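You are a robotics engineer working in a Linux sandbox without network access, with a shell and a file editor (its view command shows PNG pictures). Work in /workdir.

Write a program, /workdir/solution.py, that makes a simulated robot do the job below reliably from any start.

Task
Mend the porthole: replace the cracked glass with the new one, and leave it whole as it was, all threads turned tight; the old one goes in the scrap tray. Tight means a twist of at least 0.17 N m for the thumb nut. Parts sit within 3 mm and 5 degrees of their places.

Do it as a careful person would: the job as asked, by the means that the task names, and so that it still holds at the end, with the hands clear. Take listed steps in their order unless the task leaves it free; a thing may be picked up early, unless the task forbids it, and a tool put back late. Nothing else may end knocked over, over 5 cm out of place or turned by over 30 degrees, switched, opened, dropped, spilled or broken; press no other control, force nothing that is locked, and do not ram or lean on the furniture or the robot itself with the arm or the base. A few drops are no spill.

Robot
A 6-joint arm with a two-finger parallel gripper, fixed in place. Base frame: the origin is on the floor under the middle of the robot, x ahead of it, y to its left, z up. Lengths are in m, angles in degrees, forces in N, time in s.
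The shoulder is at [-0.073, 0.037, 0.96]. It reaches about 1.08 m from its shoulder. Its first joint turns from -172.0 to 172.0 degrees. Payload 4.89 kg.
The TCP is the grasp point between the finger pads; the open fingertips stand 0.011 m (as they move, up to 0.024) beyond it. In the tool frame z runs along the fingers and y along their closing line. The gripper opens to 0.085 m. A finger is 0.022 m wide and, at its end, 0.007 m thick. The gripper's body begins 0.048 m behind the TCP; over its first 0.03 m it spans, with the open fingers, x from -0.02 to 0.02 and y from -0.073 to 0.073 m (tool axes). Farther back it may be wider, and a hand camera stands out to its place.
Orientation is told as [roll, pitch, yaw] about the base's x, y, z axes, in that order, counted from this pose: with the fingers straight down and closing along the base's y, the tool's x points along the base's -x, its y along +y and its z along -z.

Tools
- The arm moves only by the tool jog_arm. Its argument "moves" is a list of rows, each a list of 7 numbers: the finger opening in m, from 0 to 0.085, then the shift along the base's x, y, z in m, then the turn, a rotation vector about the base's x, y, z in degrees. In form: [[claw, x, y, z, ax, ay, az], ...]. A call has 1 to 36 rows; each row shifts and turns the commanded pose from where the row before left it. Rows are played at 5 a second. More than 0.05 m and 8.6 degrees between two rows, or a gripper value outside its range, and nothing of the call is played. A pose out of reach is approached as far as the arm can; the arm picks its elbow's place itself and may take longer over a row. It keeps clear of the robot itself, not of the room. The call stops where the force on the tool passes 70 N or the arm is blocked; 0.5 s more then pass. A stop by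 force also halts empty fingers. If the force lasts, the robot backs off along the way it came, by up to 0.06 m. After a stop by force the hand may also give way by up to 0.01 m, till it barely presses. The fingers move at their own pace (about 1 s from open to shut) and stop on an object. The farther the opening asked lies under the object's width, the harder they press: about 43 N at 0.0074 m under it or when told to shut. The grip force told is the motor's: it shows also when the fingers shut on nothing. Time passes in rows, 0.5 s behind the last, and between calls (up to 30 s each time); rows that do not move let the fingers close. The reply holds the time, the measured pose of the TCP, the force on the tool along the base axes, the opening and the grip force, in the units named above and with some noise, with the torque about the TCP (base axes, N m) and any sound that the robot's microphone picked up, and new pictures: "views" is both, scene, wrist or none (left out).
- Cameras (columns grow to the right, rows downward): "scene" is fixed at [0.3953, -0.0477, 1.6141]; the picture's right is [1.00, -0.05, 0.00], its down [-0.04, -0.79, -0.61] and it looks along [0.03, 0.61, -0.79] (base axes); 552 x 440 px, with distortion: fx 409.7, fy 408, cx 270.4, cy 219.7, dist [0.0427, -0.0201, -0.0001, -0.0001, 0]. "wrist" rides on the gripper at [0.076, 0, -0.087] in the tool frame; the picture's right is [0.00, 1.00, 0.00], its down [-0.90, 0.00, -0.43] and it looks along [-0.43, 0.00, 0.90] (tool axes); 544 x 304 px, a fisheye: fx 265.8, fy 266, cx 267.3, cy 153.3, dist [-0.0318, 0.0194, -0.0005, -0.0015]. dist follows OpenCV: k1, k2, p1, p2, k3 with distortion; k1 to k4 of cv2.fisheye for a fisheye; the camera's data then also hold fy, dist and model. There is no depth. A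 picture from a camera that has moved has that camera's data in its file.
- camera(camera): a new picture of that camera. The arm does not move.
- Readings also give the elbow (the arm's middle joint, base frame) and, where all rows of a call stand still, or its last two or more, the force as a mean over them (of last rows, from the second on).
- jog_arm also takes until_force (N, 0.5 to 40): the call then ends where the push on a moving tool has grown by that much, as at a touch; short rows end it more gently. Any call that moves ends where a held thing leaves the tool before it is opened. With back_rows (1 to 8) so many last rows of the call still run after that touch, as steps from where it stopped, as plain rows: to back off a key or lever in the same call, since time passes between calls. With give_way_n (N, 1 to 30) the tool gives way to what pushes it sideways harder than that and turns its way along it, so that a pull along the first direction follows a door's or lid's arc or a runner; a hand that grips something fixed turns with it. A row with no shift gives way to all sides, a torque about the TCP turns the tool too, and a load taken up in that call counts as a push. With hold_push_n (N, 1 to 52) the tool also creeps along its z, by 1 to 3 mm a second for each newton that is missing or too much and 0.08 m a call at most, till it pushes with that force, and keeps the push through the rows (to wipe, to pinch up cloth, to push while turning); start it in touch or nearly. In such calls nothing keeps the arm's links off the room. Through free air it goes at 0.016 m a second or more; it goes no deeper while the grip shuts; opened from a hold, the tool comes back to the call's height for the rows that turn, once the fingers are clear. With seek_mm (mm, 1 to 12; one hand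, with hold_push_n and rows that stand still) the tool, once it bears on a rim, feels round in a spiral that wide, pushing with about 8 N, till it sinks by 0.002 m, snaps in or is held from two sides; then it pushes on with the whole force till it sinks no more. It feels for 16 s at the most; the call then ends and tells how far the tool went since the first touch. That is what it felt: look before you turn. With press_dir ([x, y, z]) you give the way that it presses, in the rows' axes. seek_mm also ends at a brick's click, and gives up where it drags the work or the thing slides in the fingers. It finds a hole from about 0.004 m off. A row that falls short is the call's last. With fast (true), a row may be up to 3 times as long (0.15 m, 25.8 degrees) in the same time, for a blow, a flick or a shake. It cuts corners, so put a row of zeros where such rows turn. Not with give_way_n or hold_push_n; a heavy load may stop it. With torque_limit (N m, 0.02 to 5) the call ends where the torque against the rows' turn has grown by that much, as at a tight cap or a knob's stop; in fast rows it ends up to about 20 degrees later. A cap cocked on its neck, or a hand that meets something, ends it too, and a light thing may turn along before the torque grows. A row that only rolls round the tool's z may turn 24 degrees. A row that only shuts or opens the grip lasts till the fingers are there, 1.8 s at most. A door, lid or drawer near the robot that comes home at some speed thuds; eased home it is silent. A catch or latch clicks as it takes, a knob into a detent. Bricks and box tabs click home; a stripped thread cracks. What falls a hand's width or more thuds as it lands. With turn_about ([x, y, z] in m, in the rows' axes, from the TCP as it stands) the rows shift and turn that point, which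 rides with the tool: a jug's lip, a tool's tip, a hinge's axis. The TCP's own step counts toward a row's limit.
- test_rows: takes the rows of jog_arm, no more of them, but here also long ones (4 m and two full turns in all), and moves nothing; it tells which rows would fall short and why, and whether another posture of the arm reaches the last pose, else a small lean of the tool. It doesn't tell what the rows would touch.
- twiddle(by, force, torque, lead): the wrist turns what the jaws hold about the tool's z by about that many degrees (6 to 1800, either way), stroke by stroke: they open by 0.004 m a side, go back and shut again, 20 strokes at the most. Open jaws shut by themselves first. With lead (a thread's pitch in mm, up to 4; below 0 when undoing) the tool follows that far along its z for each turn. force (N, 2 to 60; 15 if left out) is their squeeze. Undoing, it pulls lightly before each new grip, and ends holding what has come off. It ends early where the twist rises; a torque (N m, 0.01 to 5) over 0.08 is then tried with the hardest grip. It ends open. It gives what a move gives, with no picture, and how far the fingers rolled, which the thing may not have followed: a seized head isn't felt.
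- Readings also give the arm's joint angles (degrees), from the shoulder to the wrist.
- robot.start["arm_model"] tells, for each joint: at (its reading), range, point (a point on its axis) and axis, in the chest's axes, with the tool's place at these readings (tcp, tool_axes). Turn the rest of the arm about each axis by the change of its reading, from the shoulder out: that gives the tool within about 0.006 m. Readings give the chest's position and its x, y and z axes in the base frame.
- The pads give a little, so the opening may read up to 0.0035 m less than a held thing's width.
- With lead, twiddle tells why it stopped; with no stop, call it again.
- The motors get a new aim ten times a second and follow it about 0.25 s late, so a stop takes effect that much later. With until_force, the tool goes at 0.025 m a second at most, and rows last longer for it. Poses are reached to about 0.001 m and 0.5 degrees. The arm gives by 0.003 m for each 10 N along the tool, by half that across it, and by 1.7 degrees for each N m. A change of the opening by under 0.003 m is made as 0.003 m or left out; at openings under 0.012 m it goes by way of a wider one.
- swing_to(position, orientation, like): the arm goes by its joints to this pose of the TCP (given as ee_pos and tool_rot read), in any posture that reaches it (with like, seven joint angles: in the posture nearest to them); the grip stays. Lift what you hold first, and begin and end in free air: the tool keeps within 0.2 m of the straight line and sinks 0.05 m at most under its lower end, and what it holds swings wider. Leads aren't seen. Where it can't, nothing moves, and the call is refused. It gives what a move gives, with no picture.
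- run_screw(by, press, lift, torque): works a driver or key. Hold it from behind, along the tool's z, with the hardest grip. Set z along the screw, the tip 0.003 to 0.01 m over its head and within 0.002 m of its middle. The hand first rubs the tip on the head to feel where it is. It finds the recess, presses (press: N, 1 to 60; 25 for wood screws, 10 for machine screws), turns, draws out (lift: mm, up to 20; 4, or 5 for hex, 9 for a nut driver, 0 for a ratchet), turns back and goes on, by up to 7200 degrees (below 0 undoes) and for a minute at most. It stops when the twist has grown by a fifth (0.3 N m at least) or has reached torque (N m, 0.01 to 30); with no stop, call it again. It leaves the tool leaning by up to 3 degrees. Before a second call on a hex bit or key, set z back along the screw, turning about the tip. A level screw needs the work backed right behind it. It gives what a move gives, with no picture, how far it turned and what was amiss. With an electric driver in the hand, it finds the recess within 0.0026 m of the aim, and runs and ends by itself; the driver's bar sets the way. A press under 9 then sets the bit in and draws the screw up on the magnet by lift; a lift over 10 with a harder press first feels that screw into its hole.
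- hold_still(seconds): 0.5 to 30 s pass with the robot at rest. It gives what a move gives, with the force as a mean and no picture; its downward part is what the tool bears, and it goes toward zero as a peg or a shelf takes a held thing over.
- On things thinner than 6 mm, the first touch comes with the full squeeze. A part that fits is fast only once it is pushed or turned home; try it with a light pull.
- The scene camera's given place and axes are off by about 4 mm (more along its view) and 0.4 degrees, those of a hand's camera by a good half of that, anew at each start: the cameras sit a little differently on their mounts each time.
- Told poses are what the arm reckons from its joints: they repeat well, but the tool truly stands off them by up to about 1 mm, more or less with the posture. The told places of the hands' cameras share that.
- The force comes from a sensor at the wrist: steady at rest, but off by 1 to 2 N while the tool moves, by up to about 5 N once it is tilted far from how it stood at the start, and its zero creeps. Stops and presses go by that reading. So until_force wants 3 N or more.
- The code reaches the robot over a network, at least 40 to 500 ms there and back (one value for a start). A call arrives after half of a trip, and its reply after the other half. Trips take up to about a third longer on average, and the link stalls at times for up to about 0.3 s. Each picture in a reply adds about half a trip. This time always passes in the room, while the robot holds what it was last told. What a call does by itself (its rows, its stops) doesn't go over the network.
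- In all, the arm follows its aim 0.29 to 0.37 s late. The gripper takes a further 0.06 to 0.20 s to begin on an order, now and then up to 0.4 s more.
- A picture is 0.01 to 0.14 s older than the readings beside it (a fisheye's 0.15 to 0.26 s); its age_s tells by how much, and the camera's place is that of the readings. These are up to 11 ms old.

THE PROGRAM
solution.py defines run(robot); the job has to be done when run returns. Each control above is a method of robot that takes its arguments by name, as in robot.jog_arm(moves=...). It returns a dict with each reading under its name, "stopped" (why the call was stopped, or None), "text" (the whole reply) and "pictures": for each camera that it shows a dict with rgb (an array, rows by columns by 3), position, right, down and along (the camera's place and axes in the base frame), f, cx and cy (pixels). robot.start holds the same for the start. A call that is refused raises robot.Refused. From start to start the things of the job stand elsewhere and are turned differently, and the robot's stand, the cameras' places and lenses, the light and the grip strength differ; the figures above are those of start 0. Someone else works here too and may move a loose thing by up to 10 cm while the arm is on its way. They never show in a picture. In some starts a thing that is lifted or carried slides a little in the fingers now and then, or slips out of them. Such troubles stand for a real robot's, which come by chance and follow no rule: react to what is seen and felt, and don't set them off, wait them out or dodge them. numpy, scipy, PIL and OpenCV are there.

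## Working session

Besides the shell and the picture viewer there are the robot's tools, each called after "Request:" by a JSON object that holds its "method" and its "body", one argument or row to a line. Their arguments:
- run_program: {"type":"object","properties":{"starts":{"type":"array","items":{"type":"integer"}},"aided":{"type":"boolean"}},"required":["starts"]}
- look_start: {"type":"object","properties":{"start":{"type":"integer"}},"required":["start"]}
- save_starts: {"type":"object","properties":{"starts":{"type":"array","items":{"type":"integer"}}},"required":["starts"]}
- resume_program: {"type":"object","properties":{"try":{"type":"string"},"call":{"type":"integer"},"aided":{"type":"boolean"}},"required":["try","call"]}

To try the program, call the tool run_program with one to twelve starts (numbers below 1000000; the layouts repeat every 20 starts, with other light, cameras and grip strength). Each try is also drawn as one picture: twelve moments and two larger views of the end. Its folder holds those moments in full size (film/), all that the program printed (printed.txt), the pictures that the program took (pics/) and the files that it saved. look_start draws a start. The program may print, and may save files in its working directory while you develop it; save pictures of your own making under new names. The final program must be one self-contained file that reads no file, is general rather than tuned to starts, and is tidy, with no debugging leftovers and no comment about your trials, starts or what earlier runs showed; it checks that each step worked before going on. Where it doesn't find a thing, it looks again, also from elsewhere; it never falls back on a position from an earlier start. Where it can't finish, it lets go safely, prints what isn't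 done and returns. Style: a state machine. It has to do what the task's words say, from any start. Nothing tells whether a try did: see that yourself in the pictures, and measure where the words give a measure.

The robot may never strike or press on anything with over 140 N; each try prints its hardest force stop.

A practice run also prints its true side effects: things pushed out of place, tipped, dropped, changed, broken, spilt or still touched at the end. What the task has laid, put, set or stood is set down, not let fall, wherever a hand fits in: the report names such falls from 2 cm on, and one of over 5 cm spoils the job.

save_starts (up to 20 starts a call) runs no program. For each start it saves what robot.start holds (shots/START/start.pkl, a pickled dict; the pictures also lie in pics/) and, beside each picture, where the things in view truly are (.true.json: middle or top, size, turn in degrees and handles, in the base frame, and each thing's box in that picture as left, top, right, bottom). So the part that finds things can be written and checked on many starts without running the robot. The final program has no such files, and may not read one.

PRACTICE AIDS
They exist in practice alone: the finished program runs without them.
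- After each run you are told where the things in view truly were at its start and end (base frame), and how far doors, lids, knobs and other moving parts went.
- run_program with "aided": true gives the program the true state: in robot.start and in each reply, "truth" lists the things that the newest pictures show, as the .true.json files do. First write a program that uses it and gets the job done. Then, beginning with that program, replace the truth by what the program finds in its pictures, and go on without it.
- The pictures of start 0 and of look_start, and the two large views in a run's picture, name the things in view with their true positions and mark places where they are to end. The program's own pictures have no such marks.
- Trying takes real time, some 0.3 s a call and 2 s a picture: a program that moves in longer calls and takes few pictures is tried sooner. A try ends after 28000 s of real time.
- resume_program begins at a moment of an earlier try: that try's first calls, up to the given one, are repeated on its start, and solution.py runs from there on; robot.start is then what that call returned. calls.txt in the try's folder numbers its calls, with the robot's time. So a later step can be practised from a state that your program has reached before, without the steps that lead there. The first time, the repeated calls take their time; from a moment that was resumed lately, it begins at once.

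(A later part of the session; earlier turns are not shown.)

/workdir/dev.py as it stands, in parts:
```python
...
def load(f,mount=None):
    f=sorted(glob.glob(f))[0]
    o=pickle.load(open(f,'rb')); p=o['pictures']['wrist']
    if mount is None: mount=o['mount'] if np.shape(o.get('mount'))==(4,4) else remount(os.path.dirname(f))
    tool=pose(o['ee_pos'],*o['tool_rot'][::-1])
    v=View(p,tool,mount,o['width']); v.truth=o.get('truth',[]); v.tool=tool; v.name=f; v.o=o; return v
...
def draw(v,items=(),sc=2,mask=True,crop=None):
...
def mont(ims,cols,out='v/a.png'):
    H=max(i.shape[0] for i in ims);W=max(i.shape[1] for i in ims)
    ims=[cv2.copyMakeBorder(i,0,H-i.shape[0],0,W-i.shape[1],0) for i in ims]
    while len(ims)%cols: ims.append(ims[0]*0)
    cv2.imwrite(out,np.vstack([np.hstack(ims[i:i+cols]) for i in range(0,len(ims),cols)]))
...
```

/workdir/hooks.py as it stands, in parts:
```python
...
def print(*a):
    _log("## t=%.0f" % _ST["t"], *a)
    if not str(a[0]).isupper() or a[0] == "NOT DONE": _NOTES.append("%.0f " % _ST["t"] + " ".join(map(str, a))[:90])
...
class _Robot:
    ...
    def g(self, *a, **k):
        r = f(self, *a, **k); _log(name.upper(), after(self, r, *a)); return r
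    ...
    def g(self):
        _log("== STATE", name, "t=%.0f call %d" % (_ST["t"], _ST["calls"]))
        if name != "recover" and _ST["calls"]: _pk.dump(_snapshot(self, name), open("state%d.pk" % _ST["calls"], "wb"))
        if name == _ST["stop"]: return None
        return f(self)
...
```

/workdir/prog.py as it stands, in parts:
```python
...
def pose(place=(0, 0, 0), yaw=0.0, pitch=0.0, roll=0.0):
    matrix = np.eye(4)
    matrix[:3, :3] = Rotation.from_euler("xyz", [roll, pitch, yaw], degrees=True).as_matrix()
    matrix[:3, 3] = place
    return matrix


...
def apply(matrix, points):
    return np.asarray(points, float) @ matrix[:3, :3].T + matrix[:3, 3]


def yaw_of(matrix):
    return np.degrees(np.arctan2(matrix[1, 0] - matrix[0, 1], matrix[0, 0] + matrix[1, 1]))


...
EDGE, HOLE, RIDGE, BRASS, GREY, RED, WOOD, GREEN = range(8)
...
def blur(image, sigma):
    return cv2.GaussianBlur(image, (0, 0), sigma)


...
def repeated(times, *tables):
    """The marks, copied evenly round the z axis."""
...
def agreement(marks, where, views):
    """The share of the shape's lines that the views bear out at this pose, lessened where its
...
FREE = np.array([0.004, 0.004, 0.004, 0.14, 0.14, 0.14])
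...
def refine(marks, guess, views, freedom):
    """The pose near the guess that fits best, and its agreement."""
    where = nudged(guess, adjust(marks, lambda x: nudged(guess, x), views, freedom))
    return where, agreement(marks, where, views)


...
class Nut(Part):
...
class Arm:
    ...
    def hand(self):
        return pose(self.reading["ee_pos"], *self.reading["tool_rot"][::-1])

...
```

View /workdir/v/a.png

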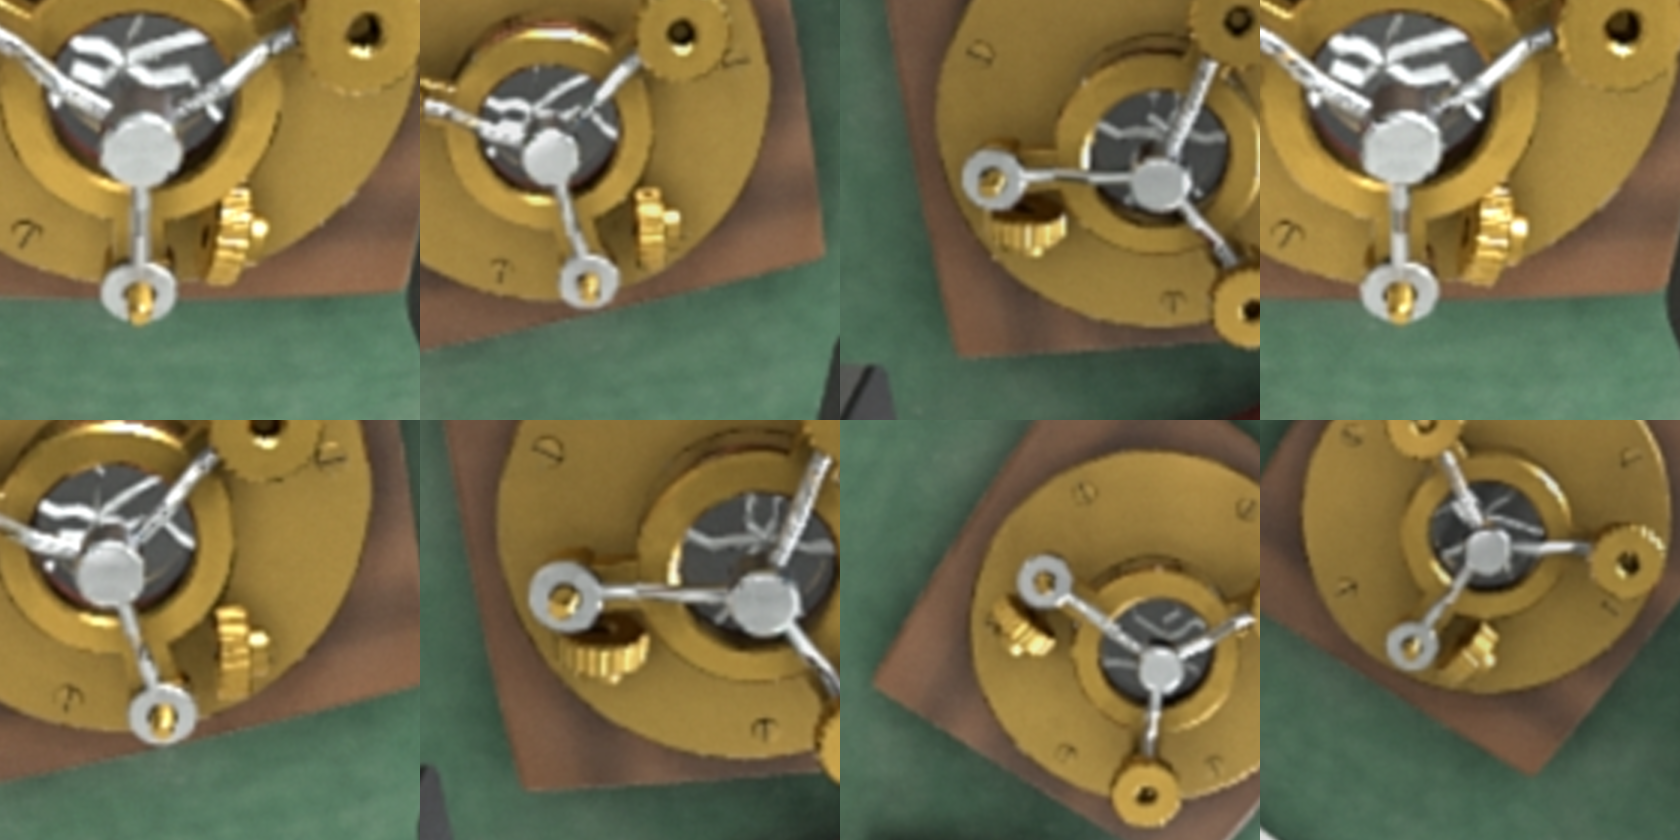

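```bash
cd /workdir; cat > t9.py <<'E'
from dev import *
V=lambda *p:[load('runs/015_start234/%03d.pkl'%i) for i in p]
vs=V(29,30,32,33,34,35,36)
def knurl(n,r=0.0123): return repeated(n,np.array([[r,0,z,0,0,1,1,0,0,1,0,0,EDGE] for z in (0.0075,0.0115)]))
best=[]
for b in range(60,130,5):
    T=pose((0.67,0.592,0.781),b+180,90)@pose((0,0,-0.007))
    for name,M in (('old',Nut.marks),('kn',np.vstack([Nut.marks,knurl(18)]))):
        w,s=refine(M,T,vs[:2],FREE); best.append((s,name,b,w))
for name in('old','kn'):
    for s,n,b,w in sorted([x for x in best if x[1]==name],key=lambda x:-x[0])[:3]: print(n,b,'%.2f'%s,apply(w,(0,0,.007)),w[:3,2],'knurl alone %.2f'%agreement(knurl(18),w,vs[:2]),[round(agreement(Nut.marks,w,[v]),2) for v in vs])
T=pose((0.67,0.592,0.781),81+180,90)@pose((0,0,-0.007))
mont([draw(v,[(Nut.marks,T)] if k else [],sc=8,crop=((0.67,0.592,0.781),28),mask=False) for k in(0,1) for v in vs[:4]],4)
E
python3 t9.py
```

```text
old 90 0.33 [0.6692 0.5923 0.7797] [-0.1006 -0.9944  0.0323] knurl alone 0.21 [np.float64(0.62), np.float64(0.21), np.float64(0.44), np.float64(0.24), np.float64(0.48), np.float64(0.44), np.float64(0.59)]
old 95 0.33 [0.6691 0.5927 0.7798] [-0.0696 -0.9976 -0.0031] knurl alone 0.19 [np.float64(0.61), np.float64(0.21), np.float64(0.39), np.float64(0.23), np.float64(0.42), np.float64(0.43), np.float64(0.57)]
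old 65 0.33 [0.6708 0.5904 0.7821] [-0.2813 -0.9587  0.0417] knurl alone 0.12 [np.float64(0.29), np.float64(0.2), np.float64(0.67), np.float64(0.23), np.float64(0.37), np.float64(0.36), np.float64(0.53)]
kn 80 0.28 [0.6686 0.5915 0.7806] [-0.1932 -0.9805  0.0373] knurl alone 0.26 [np.float64(0.7), np.float64(0.18), np.float64(0.57), np.float64(0.18), np.float64(0.4), np.float64(0.44), np.float64(0.65)]
kn 70 0.28 [0.6688 0.5912 0.7809] [-0.2244 -0.9736  0.0427] knurl alone 0.29 [np.float64(0.62), np.float64(0.19), np.float64(0.65), np.float64(0.17), np.float64(0.36), np.float64(0.41), np.float64(0.62)]
kn 85 0.28 [0.669  0.592  0.7799] [-0.1249 -0.9911  0.0471] knurl alone 0.23 [np.float64(0.59), np.float64(0.21), np.float64(0.4), np.float64(0.23), np.float64(0.52), np.float64(0.44), np.float64(0.62)]
```

View /workdir/v/a.png

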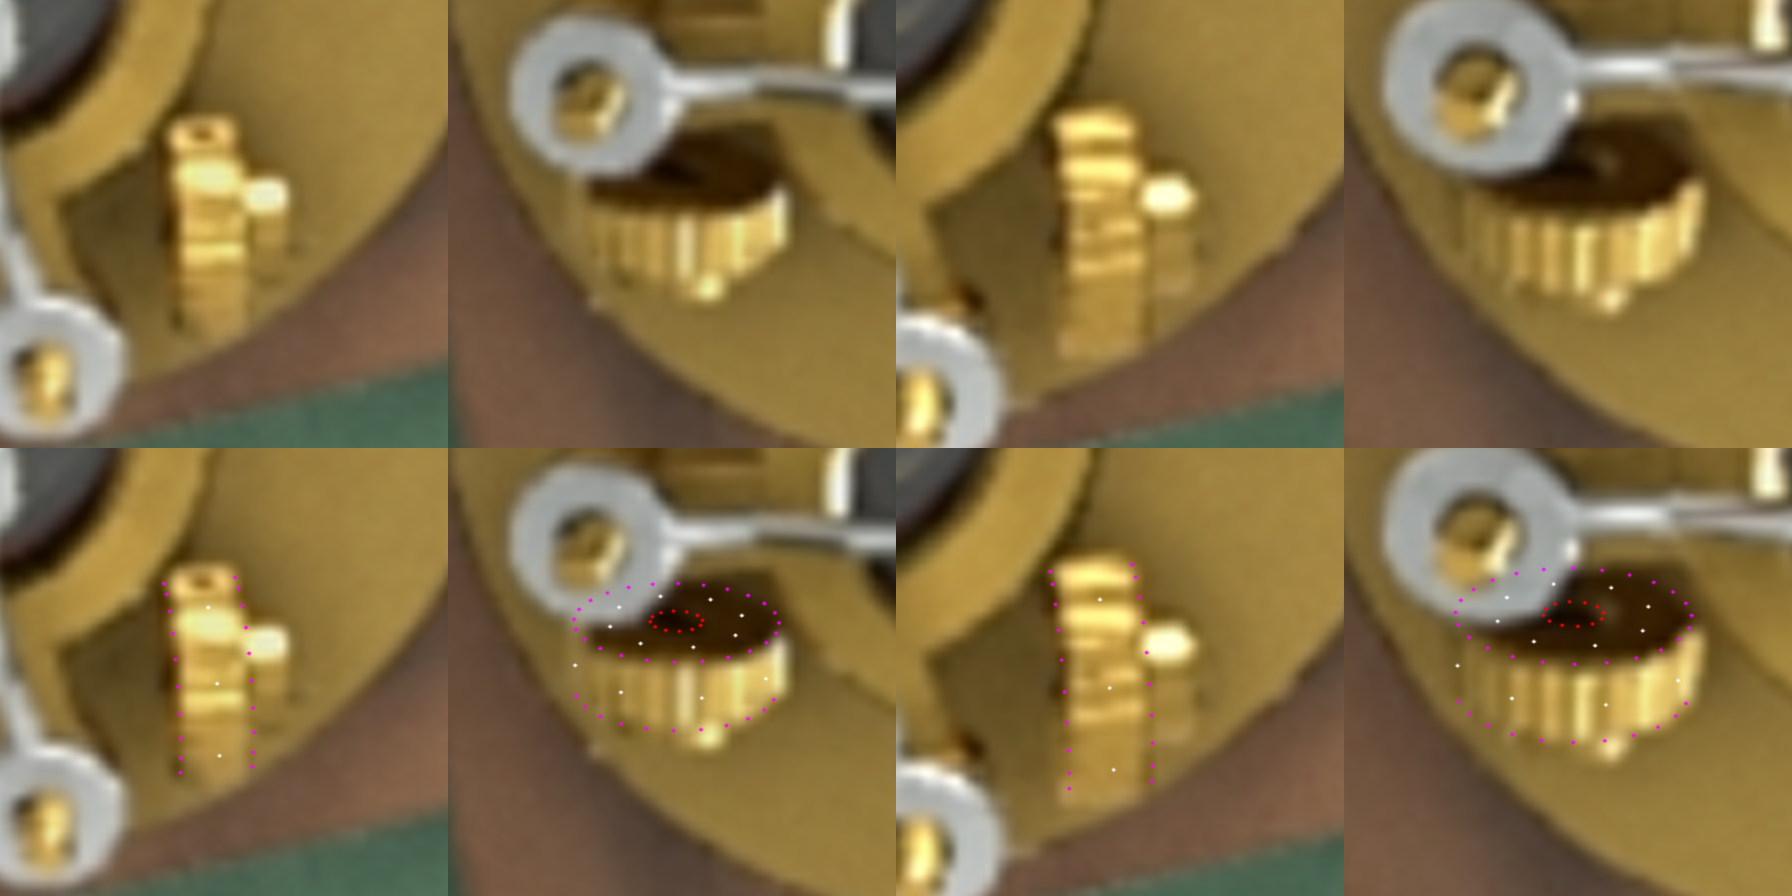

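```bash
cd /workdir; python3 - <<'E'
import re,numpy as np
P=r'\[(\S+) (\S+) (\S+) y(\S+) t(\S+)\]'
for s in (168,181,222,223,224,230,239):
    n=0
    for l in open('runs/015_start%d/log.txt'%s):
        m=re.match(r'SIGHT_GRIP (.*) felt '+P+' near '+P+r' (\S+) far '+P+r' (\S+) felt-err \[(.*)\] tilt (\S+)',l)
        if not m: continue
        n+=1; g=m.groups(); felt=np.array(g[1:6],float); near=np.array(g[6:11],float); far=np.array(g[12:17],float); err=np.array(g[18].split(','),float)
        if np.abs(err).max()>1.5 or float(g[19])>2 or np.abs(near-felt)[:3].max()>1.3 or float(g[17])>float(g[11])+0.1: print(s,l.strip()[11:])
    print(s,n)
E
grep -n "LOWER first nut\|SIGHT_GRIP first\|LOCATE first\|STATE fit_nuts" runs/015_start230/log.txt | cut -c1-200 | sed -n 4,30p
```

```text
168 first nut felt [1.7 0.0 -28.4 y-179.7 t9.8] near [1.9 0.0 -28.4 y-179.7 t9.4] 0.44 far [1.7 -0.1 -28.0 y179.5 t8.2] 0.53 felt-err [1.0, -0.9, -0.5] tilt 10
168 first nut felt [1.6 -0.0 -28.0 y149.9 t10.4] near [2.0 -0.1 -27.8 y149.9 t9.9] 0.47 far [2.3 -0.5 -27.9 y141.9 t10.4] 0.54 felt-err [0.6, -0.5, -0.3] tilt 10
168 guard felt [0.0 -0.0 -37.3 y0.3 t0.1] near [0.9 -0.0 -37.0 y-0.3 t0.4] 0.68 far [1.3 0.3 -37.0 y-1.4 t1.7] 0.80 felt-err [-1.0, 0.3, -0.8] tilt 0
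168 first nut felt [-0.1 0.0 -30.7 y-15.0 t0.1] near [-0.0 -0.0 -30.7 y-15.0 t0.2] 0.42 far [0.1 -1.1 -30.9 y-14.8 t0.3] 0.55 felt-err [0.4, 0.4, 0.2] tilt 1
168 second nut felt [-0.3 0.0 -31.1 y-14.9 t0.1] near [-0.2 -0.0 -31.0 y-14.9 t0.1] 0.44 far [-0.0 -1.5 -31.0 y-15.3 t1.4] 0.55 felt-err [0.8, 0.3, 0.9] tilt 1
168 15
181 first nut felt [1.3 -0.0 -28.3 y-179.8 t9.9] near [1.4 -0.0 -28.5 y-179.8 t9.4] 0.67 far [1.4 -0.1 -28.5 y179.8 t9.8] 0.66 felt-err [0.3, 0.3, -0.4] tilt 10
181 second nut felt [0.6 0.0 -28.7 y120.1 t3.6] near [0.6 -0.0 -28.8 y120.1 t3.3] 0.62 far [0.5 0.4 -28.5 y129.4 t4.2] 0.63 felt-err [0.4, -0.3, 0.4] tilt 6
181 third nut felt [-0.4 0.0 -31.4 y-0.1 t0.1] near [0.4 0.0 -30.9 y-0.1 t0.3] 0.49 far [1.0 -0.1 -31.6 y-8.4 t1.9] 0.61 felt-err [0.1, -0.0, -1.3] tilt 0
181 14
222 12
223 12
224 third nut felt [0.8 0.0 -28.7 y135.0 t5.5] near [0.8 -0.0 -28.8 y135.0 t5.1] 0.61 far [1.2 -0.3 -28.9 y133.9 t6.2] 0.60 felt-err [0.6, 0.7, -0.7] tilt 5
224 cracked glass felt [0.3 -0.0 -29.1 y-0.1 t0.2] near [0.4 -0.0 -28.7 y-0.1 t0.8] 0.89 far [-0.2 -0.1 -27.9 y-3.1 t0.3] 0.92 felt-err [-0.1, 0.2, 0.3] tilt 8
224 13
230 first nut felt [1.4 0.0 -28.1 y165.2 t7.9] near [1.5 -0.0 -28.2 y165.2 t7.4] 0.56 far [0.6 0.0 -27.1 y171.8 t7.3] 0.58 felt-err [-0.0, -0.1, -0.1] tilt 8
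230 first nut felt [1.3 -0.0 -28.1 y150.2 t6.9] near [1.4 0.0 -28.1 y150.2 t6.6] 0.61 far [2.0 0.2 -28.6 y143.4 t7.0] 0.63 felt-err [-0.1, 0.3, -1.0] tilt 7
230 first nut felt [1.0 0.0 -28.4 y135.0 t5.4] near [1.1 0.0 -28.3 y135.0 t5.4] 0.51 far [1.8 0.8 -28.5 y133.1 t5.8] 0.61 felt-err [-0.2, -0.4, -0.2] tilt 6
230 third nut felt [-0.0 -0.0 -31.0 y0.0 t0.0] near [-0.3 0.0 -31.2 y-0.0 t0.5] 0.49 far [0.4 0.4 -31.2 y1.1 t4.0] 0.64 felt-err [-0.2, 0.2, 0.1] tilt 0
230 first nut felt [1.9 0.0 -28.5 y134.8 t10.7] near [1.5 -0.0 -28.7 y134.8 t10.8] 0.41 far [1.4 0.6 -28.8 y144.5 t10.4] 0.45 felt-err [0.6, -0.6, 1.3] tilt 13
230 first nut felt [0.5 0.0 -27.9 y135.1 t6.3] near [0.5 0.0 -28.1 y135.1 t6.0] 0.55 far [0.4 0.3 -27.7 y136.9 t5.4] 0.52 felt-err [0.3, -0.5, 0.0] tilt 7
230 first nut felt [1.8 0.0 -28.5 y-179.8 t10.8] near [1.7 0.0 -28.7 y-179.8 t10.5] 0.44 far [2.1 -0.0 -28.6 y176.6 t10.7] 0.47 felt-err [0.8, 0.2, -0.0] tilt 11
230 first nut felt [0.6 -0.0 -27.9 y134.9 t6.6] near [1.0 -0.0 -27.8 y134.9 t6.1] 0.54 far [1.2 0.5 -28.1 y135.9 t6.5] 0.54 felt-err [-0.2, -0.3, -0.1] tilt 7
230 first nut felt [1.8 0.0 -28.4 y165.0 t10.2] near [1.7 0.0 -28.3 y165.0 t9.9] 0.48 far [1.8 0.9 -28.3 y166.1 t8.3] 0.54 felt-err [0.4, -0.2, 0.1] tilt 10
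230 first nut felt [1.4 -0.0 -28.3 y135.0 t7.6] near [1.5 -0.0 -28.2 y135.0 t7.4] 0.55 far [1.7 1.1 -28.0 y135.6 t8.5] 0.58 felt-err [-0.8, -0.4, 0.2] tilt 5
230 first nut felt [1.3 -0.0 -28.5 y134.9 t6.8] near [1.5 -0.0 -28.3 y134.9 t6.5] 0.64 far [2.1 0.4 -28.9 y136.4 t6.9] 0.67 felt-err [-0.4, -0.1, -0.9] tilt 7
230 first nut felt [-0.0 0.0 -28.4 y120.0 t3.6] near [0.1 0.0 -28.2 y120.0 t3.9] 0.62 far [0.4 0.2 -28.6 y117.0 t3.3] 0.61 felt-err [-0.6, -0.2, -0.7] tilt 4
230 23
239 first nut felt [2.3 0.0 -28.1 y-179.8 t12.8] near [2.7 0.1 -28.0 y-179.8 t12.5] 0.45 far [3.1 -0.0 -28.7 y171.9 t12.5] 0.45 felt-err [1.1, 0.4, -0.2] tilt 13
239 third nut felt [-0.1 -0.0 -28.8 y105.0 t2.6] near [-0.4 -0.0 -29.2 y105.0 t2.9] 0.59 far [-1.1 -0.3 -28.8 y103.5 t2.6] 0.58 felt-err [0.3, 0.2, 1.0] tilt 6
239 14
83:SIGHT_GRIP first nut felt [1.4 0.0 -28.1 y165.2 t7.9] near [1.5 -0.0 -28.2 y165.2 t7.4] 0.56 far [0.6 0.0 -27.1 y171.8 t7.3] 0.58 felt-err [-0.0, -0.1, -0.1] tilt 8
85:LOWER first nut 0.8
94:LOCATE first nut [779.0 332.5 739.9 y162.2 t7.9] err [0.1, -0.2, -0.1] tilt 0
104:SIGHT_GRIP first nut felt [1.3 -0.0 -28.1 y150.2 t6.9] near [1.4 0.0 -28.1 y150.2 t6.6] 0.61 far [2.0 0.2 -28.6 y143.4 t7.0] 0.63 felt-err [-0.1, 0.3, -1.0] tilt 7
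106:LOWER first nut 0.3
115:LOCATE first nut [779.2 331.6 739.8 y145.8 t8.1] err [0.4, 0.2, -0.3] tilt 0
125:SIGHT_GRIP first nut felt [1.0 0.0 -28.4 y135.0 t5.4] near [1.1 0.0 -28.3 y135.0 t5.4] 0.51 far [1.8 0.8 -28.5 y133.1 t5.8] 0.61 felt-err [-0.2, -0.4, -0.2] tilt 6
127:LOWER first nut -0.1
136:LOCATE first nut [777.3 332.7 739.7 y0.0 t0.0] err [-0.7, 0.7, -0.3] tilt 0
417:== STATE fit_nuts t=711 call 237
423:LOCATE first nut [779.6 330.7 741.6 y138.6 t15.0] err [0.2, -0.1, 1.4] tilt 0
433:SIGHT_GRIP first nut felt [1.9 0.0 -28.5 y134.8 t10.7] near [1.5 -0.0 -28.7 y134.8 t10.8] 0.41 far [1.4 0.6 -28.8 y144.5 t10.4] 0.45 felt-err [0.6, -0.6, 1.3] tilt 13
435:LOWER first nut 2.9
438:== STATE fit_nuts t=738 call 250
444:LOCATE first nut [778.2 284.8 740.6 y148.2 t9.3] err [0.3, 0.4, 0.5] tilt 0
454:SIGHT_GRIP first nut felt [0.5 0.0 -27.9 y135.1 t6.3] near [0.5 0.0 -28.1 y135.1 t6.0] 0.55 far [0.4 0.3 -27.7 y136.9 t5.4] 0.52 felt-err [0.3, -0.5, 0.0] tilt 7
456:LOWER first nut 1.1
459:== STATE fit_nuts t=764 call 263
465:LOCATE first nut [780.4 284.1 739.8 y167.6 t10.8] err [0.1, 0.4, -0.3] tilt 0
475:SIGHT_GRIP first nut felt [1.8 0.0 -28.5 y-179.8 t10.8] near [1.7 0.0 -28.7 y-179.8 t10.5] 0.44 far [2.1 -0.0 -28.6 y176.6 t10.7] 0.47 felt-err [0.8, 0.2, -0.0] tilt 11
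477:LOWER first nut 1.0
480:== STATE fit_nuts t=790 call 276
486:LOCATE first nut [777.7 284.6 740.4 y147.6 t9.4] err [-0.2, -0.7, 0.3] tilt 0
496:SIGHT_GRIP first nut felt [0.6 -0.0 -27.9 y134.9 t6.6] near [1.0 -0.0 -27.8 y134.9 t6.1] 0.54 far [1.2 0.5 -28.1 y135.9 t6.5] 0.54 felt-err [-0.2, -0.3, -0.1] tilt 7
498:LOWER first nut 0.7
501:== STATE fit_nuts t=815 call 289
507:LOCATE first nut [780.0 284.2 739.7 y163.6 t10.5] err [0.8, -0.4, -0.4] tilt 0
```

```bash
cd /workdir; grep -n "pic" runs/015_start234/log.txt | sed -n 26,33p | tr '\n' ' '; cat > t9.py <<'E'
from dev import *
a,b,c=[load('runs/015_start234/%03d.pkl'%i) for i in (27,28,31)]
print(a.hand[:3,3],b.hand[:3,3],c.hand[:3,3],[yaw_of(x.hand) for x in (a,b,c)])
def change(v,e):
    now,then=(np.log(blur(x.rgb,1)+10) for x in (v,e))
    then+=np.median(now-then,axis=(0,1)); w=np.ones((3,3),np.uint8)
    return np.maximum(np.maximum(now-cv2.dilate(then,w),cv2.erode(then,w)-now).max(2),0)
g=lambda d:cv2.cvtColor(cv2.resize(np.clip(d*255/0.2,0,255).astype(np.uint8),None,fx=1.5,fy=1.5),cv2.COLOR_GRAY2BGR)
up=lambda v:cv2.resize(v.rgb[...,::-1].astype(np.uint8),None,fx=1.5,fy=1.5)
mont([up(a),up(b),g(change(b,a)),g(change(c,a))],2)
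E
python3 t9.py
```

```text
78:  pic 25 80:  pic 26 86:  pic 27 116:  pic 28 120:  pic 29 122:  pic 30 130:  pic 31 134:  pic 32 [0.6247 0.5669 0.8601] [0.6254 0.568  0.86  ] [0.626  0.5678 0.8598] [np.float64(0.7001745331467237), np.float64(0.6000000000000001), np.float64(0.39982546685327636)]
```

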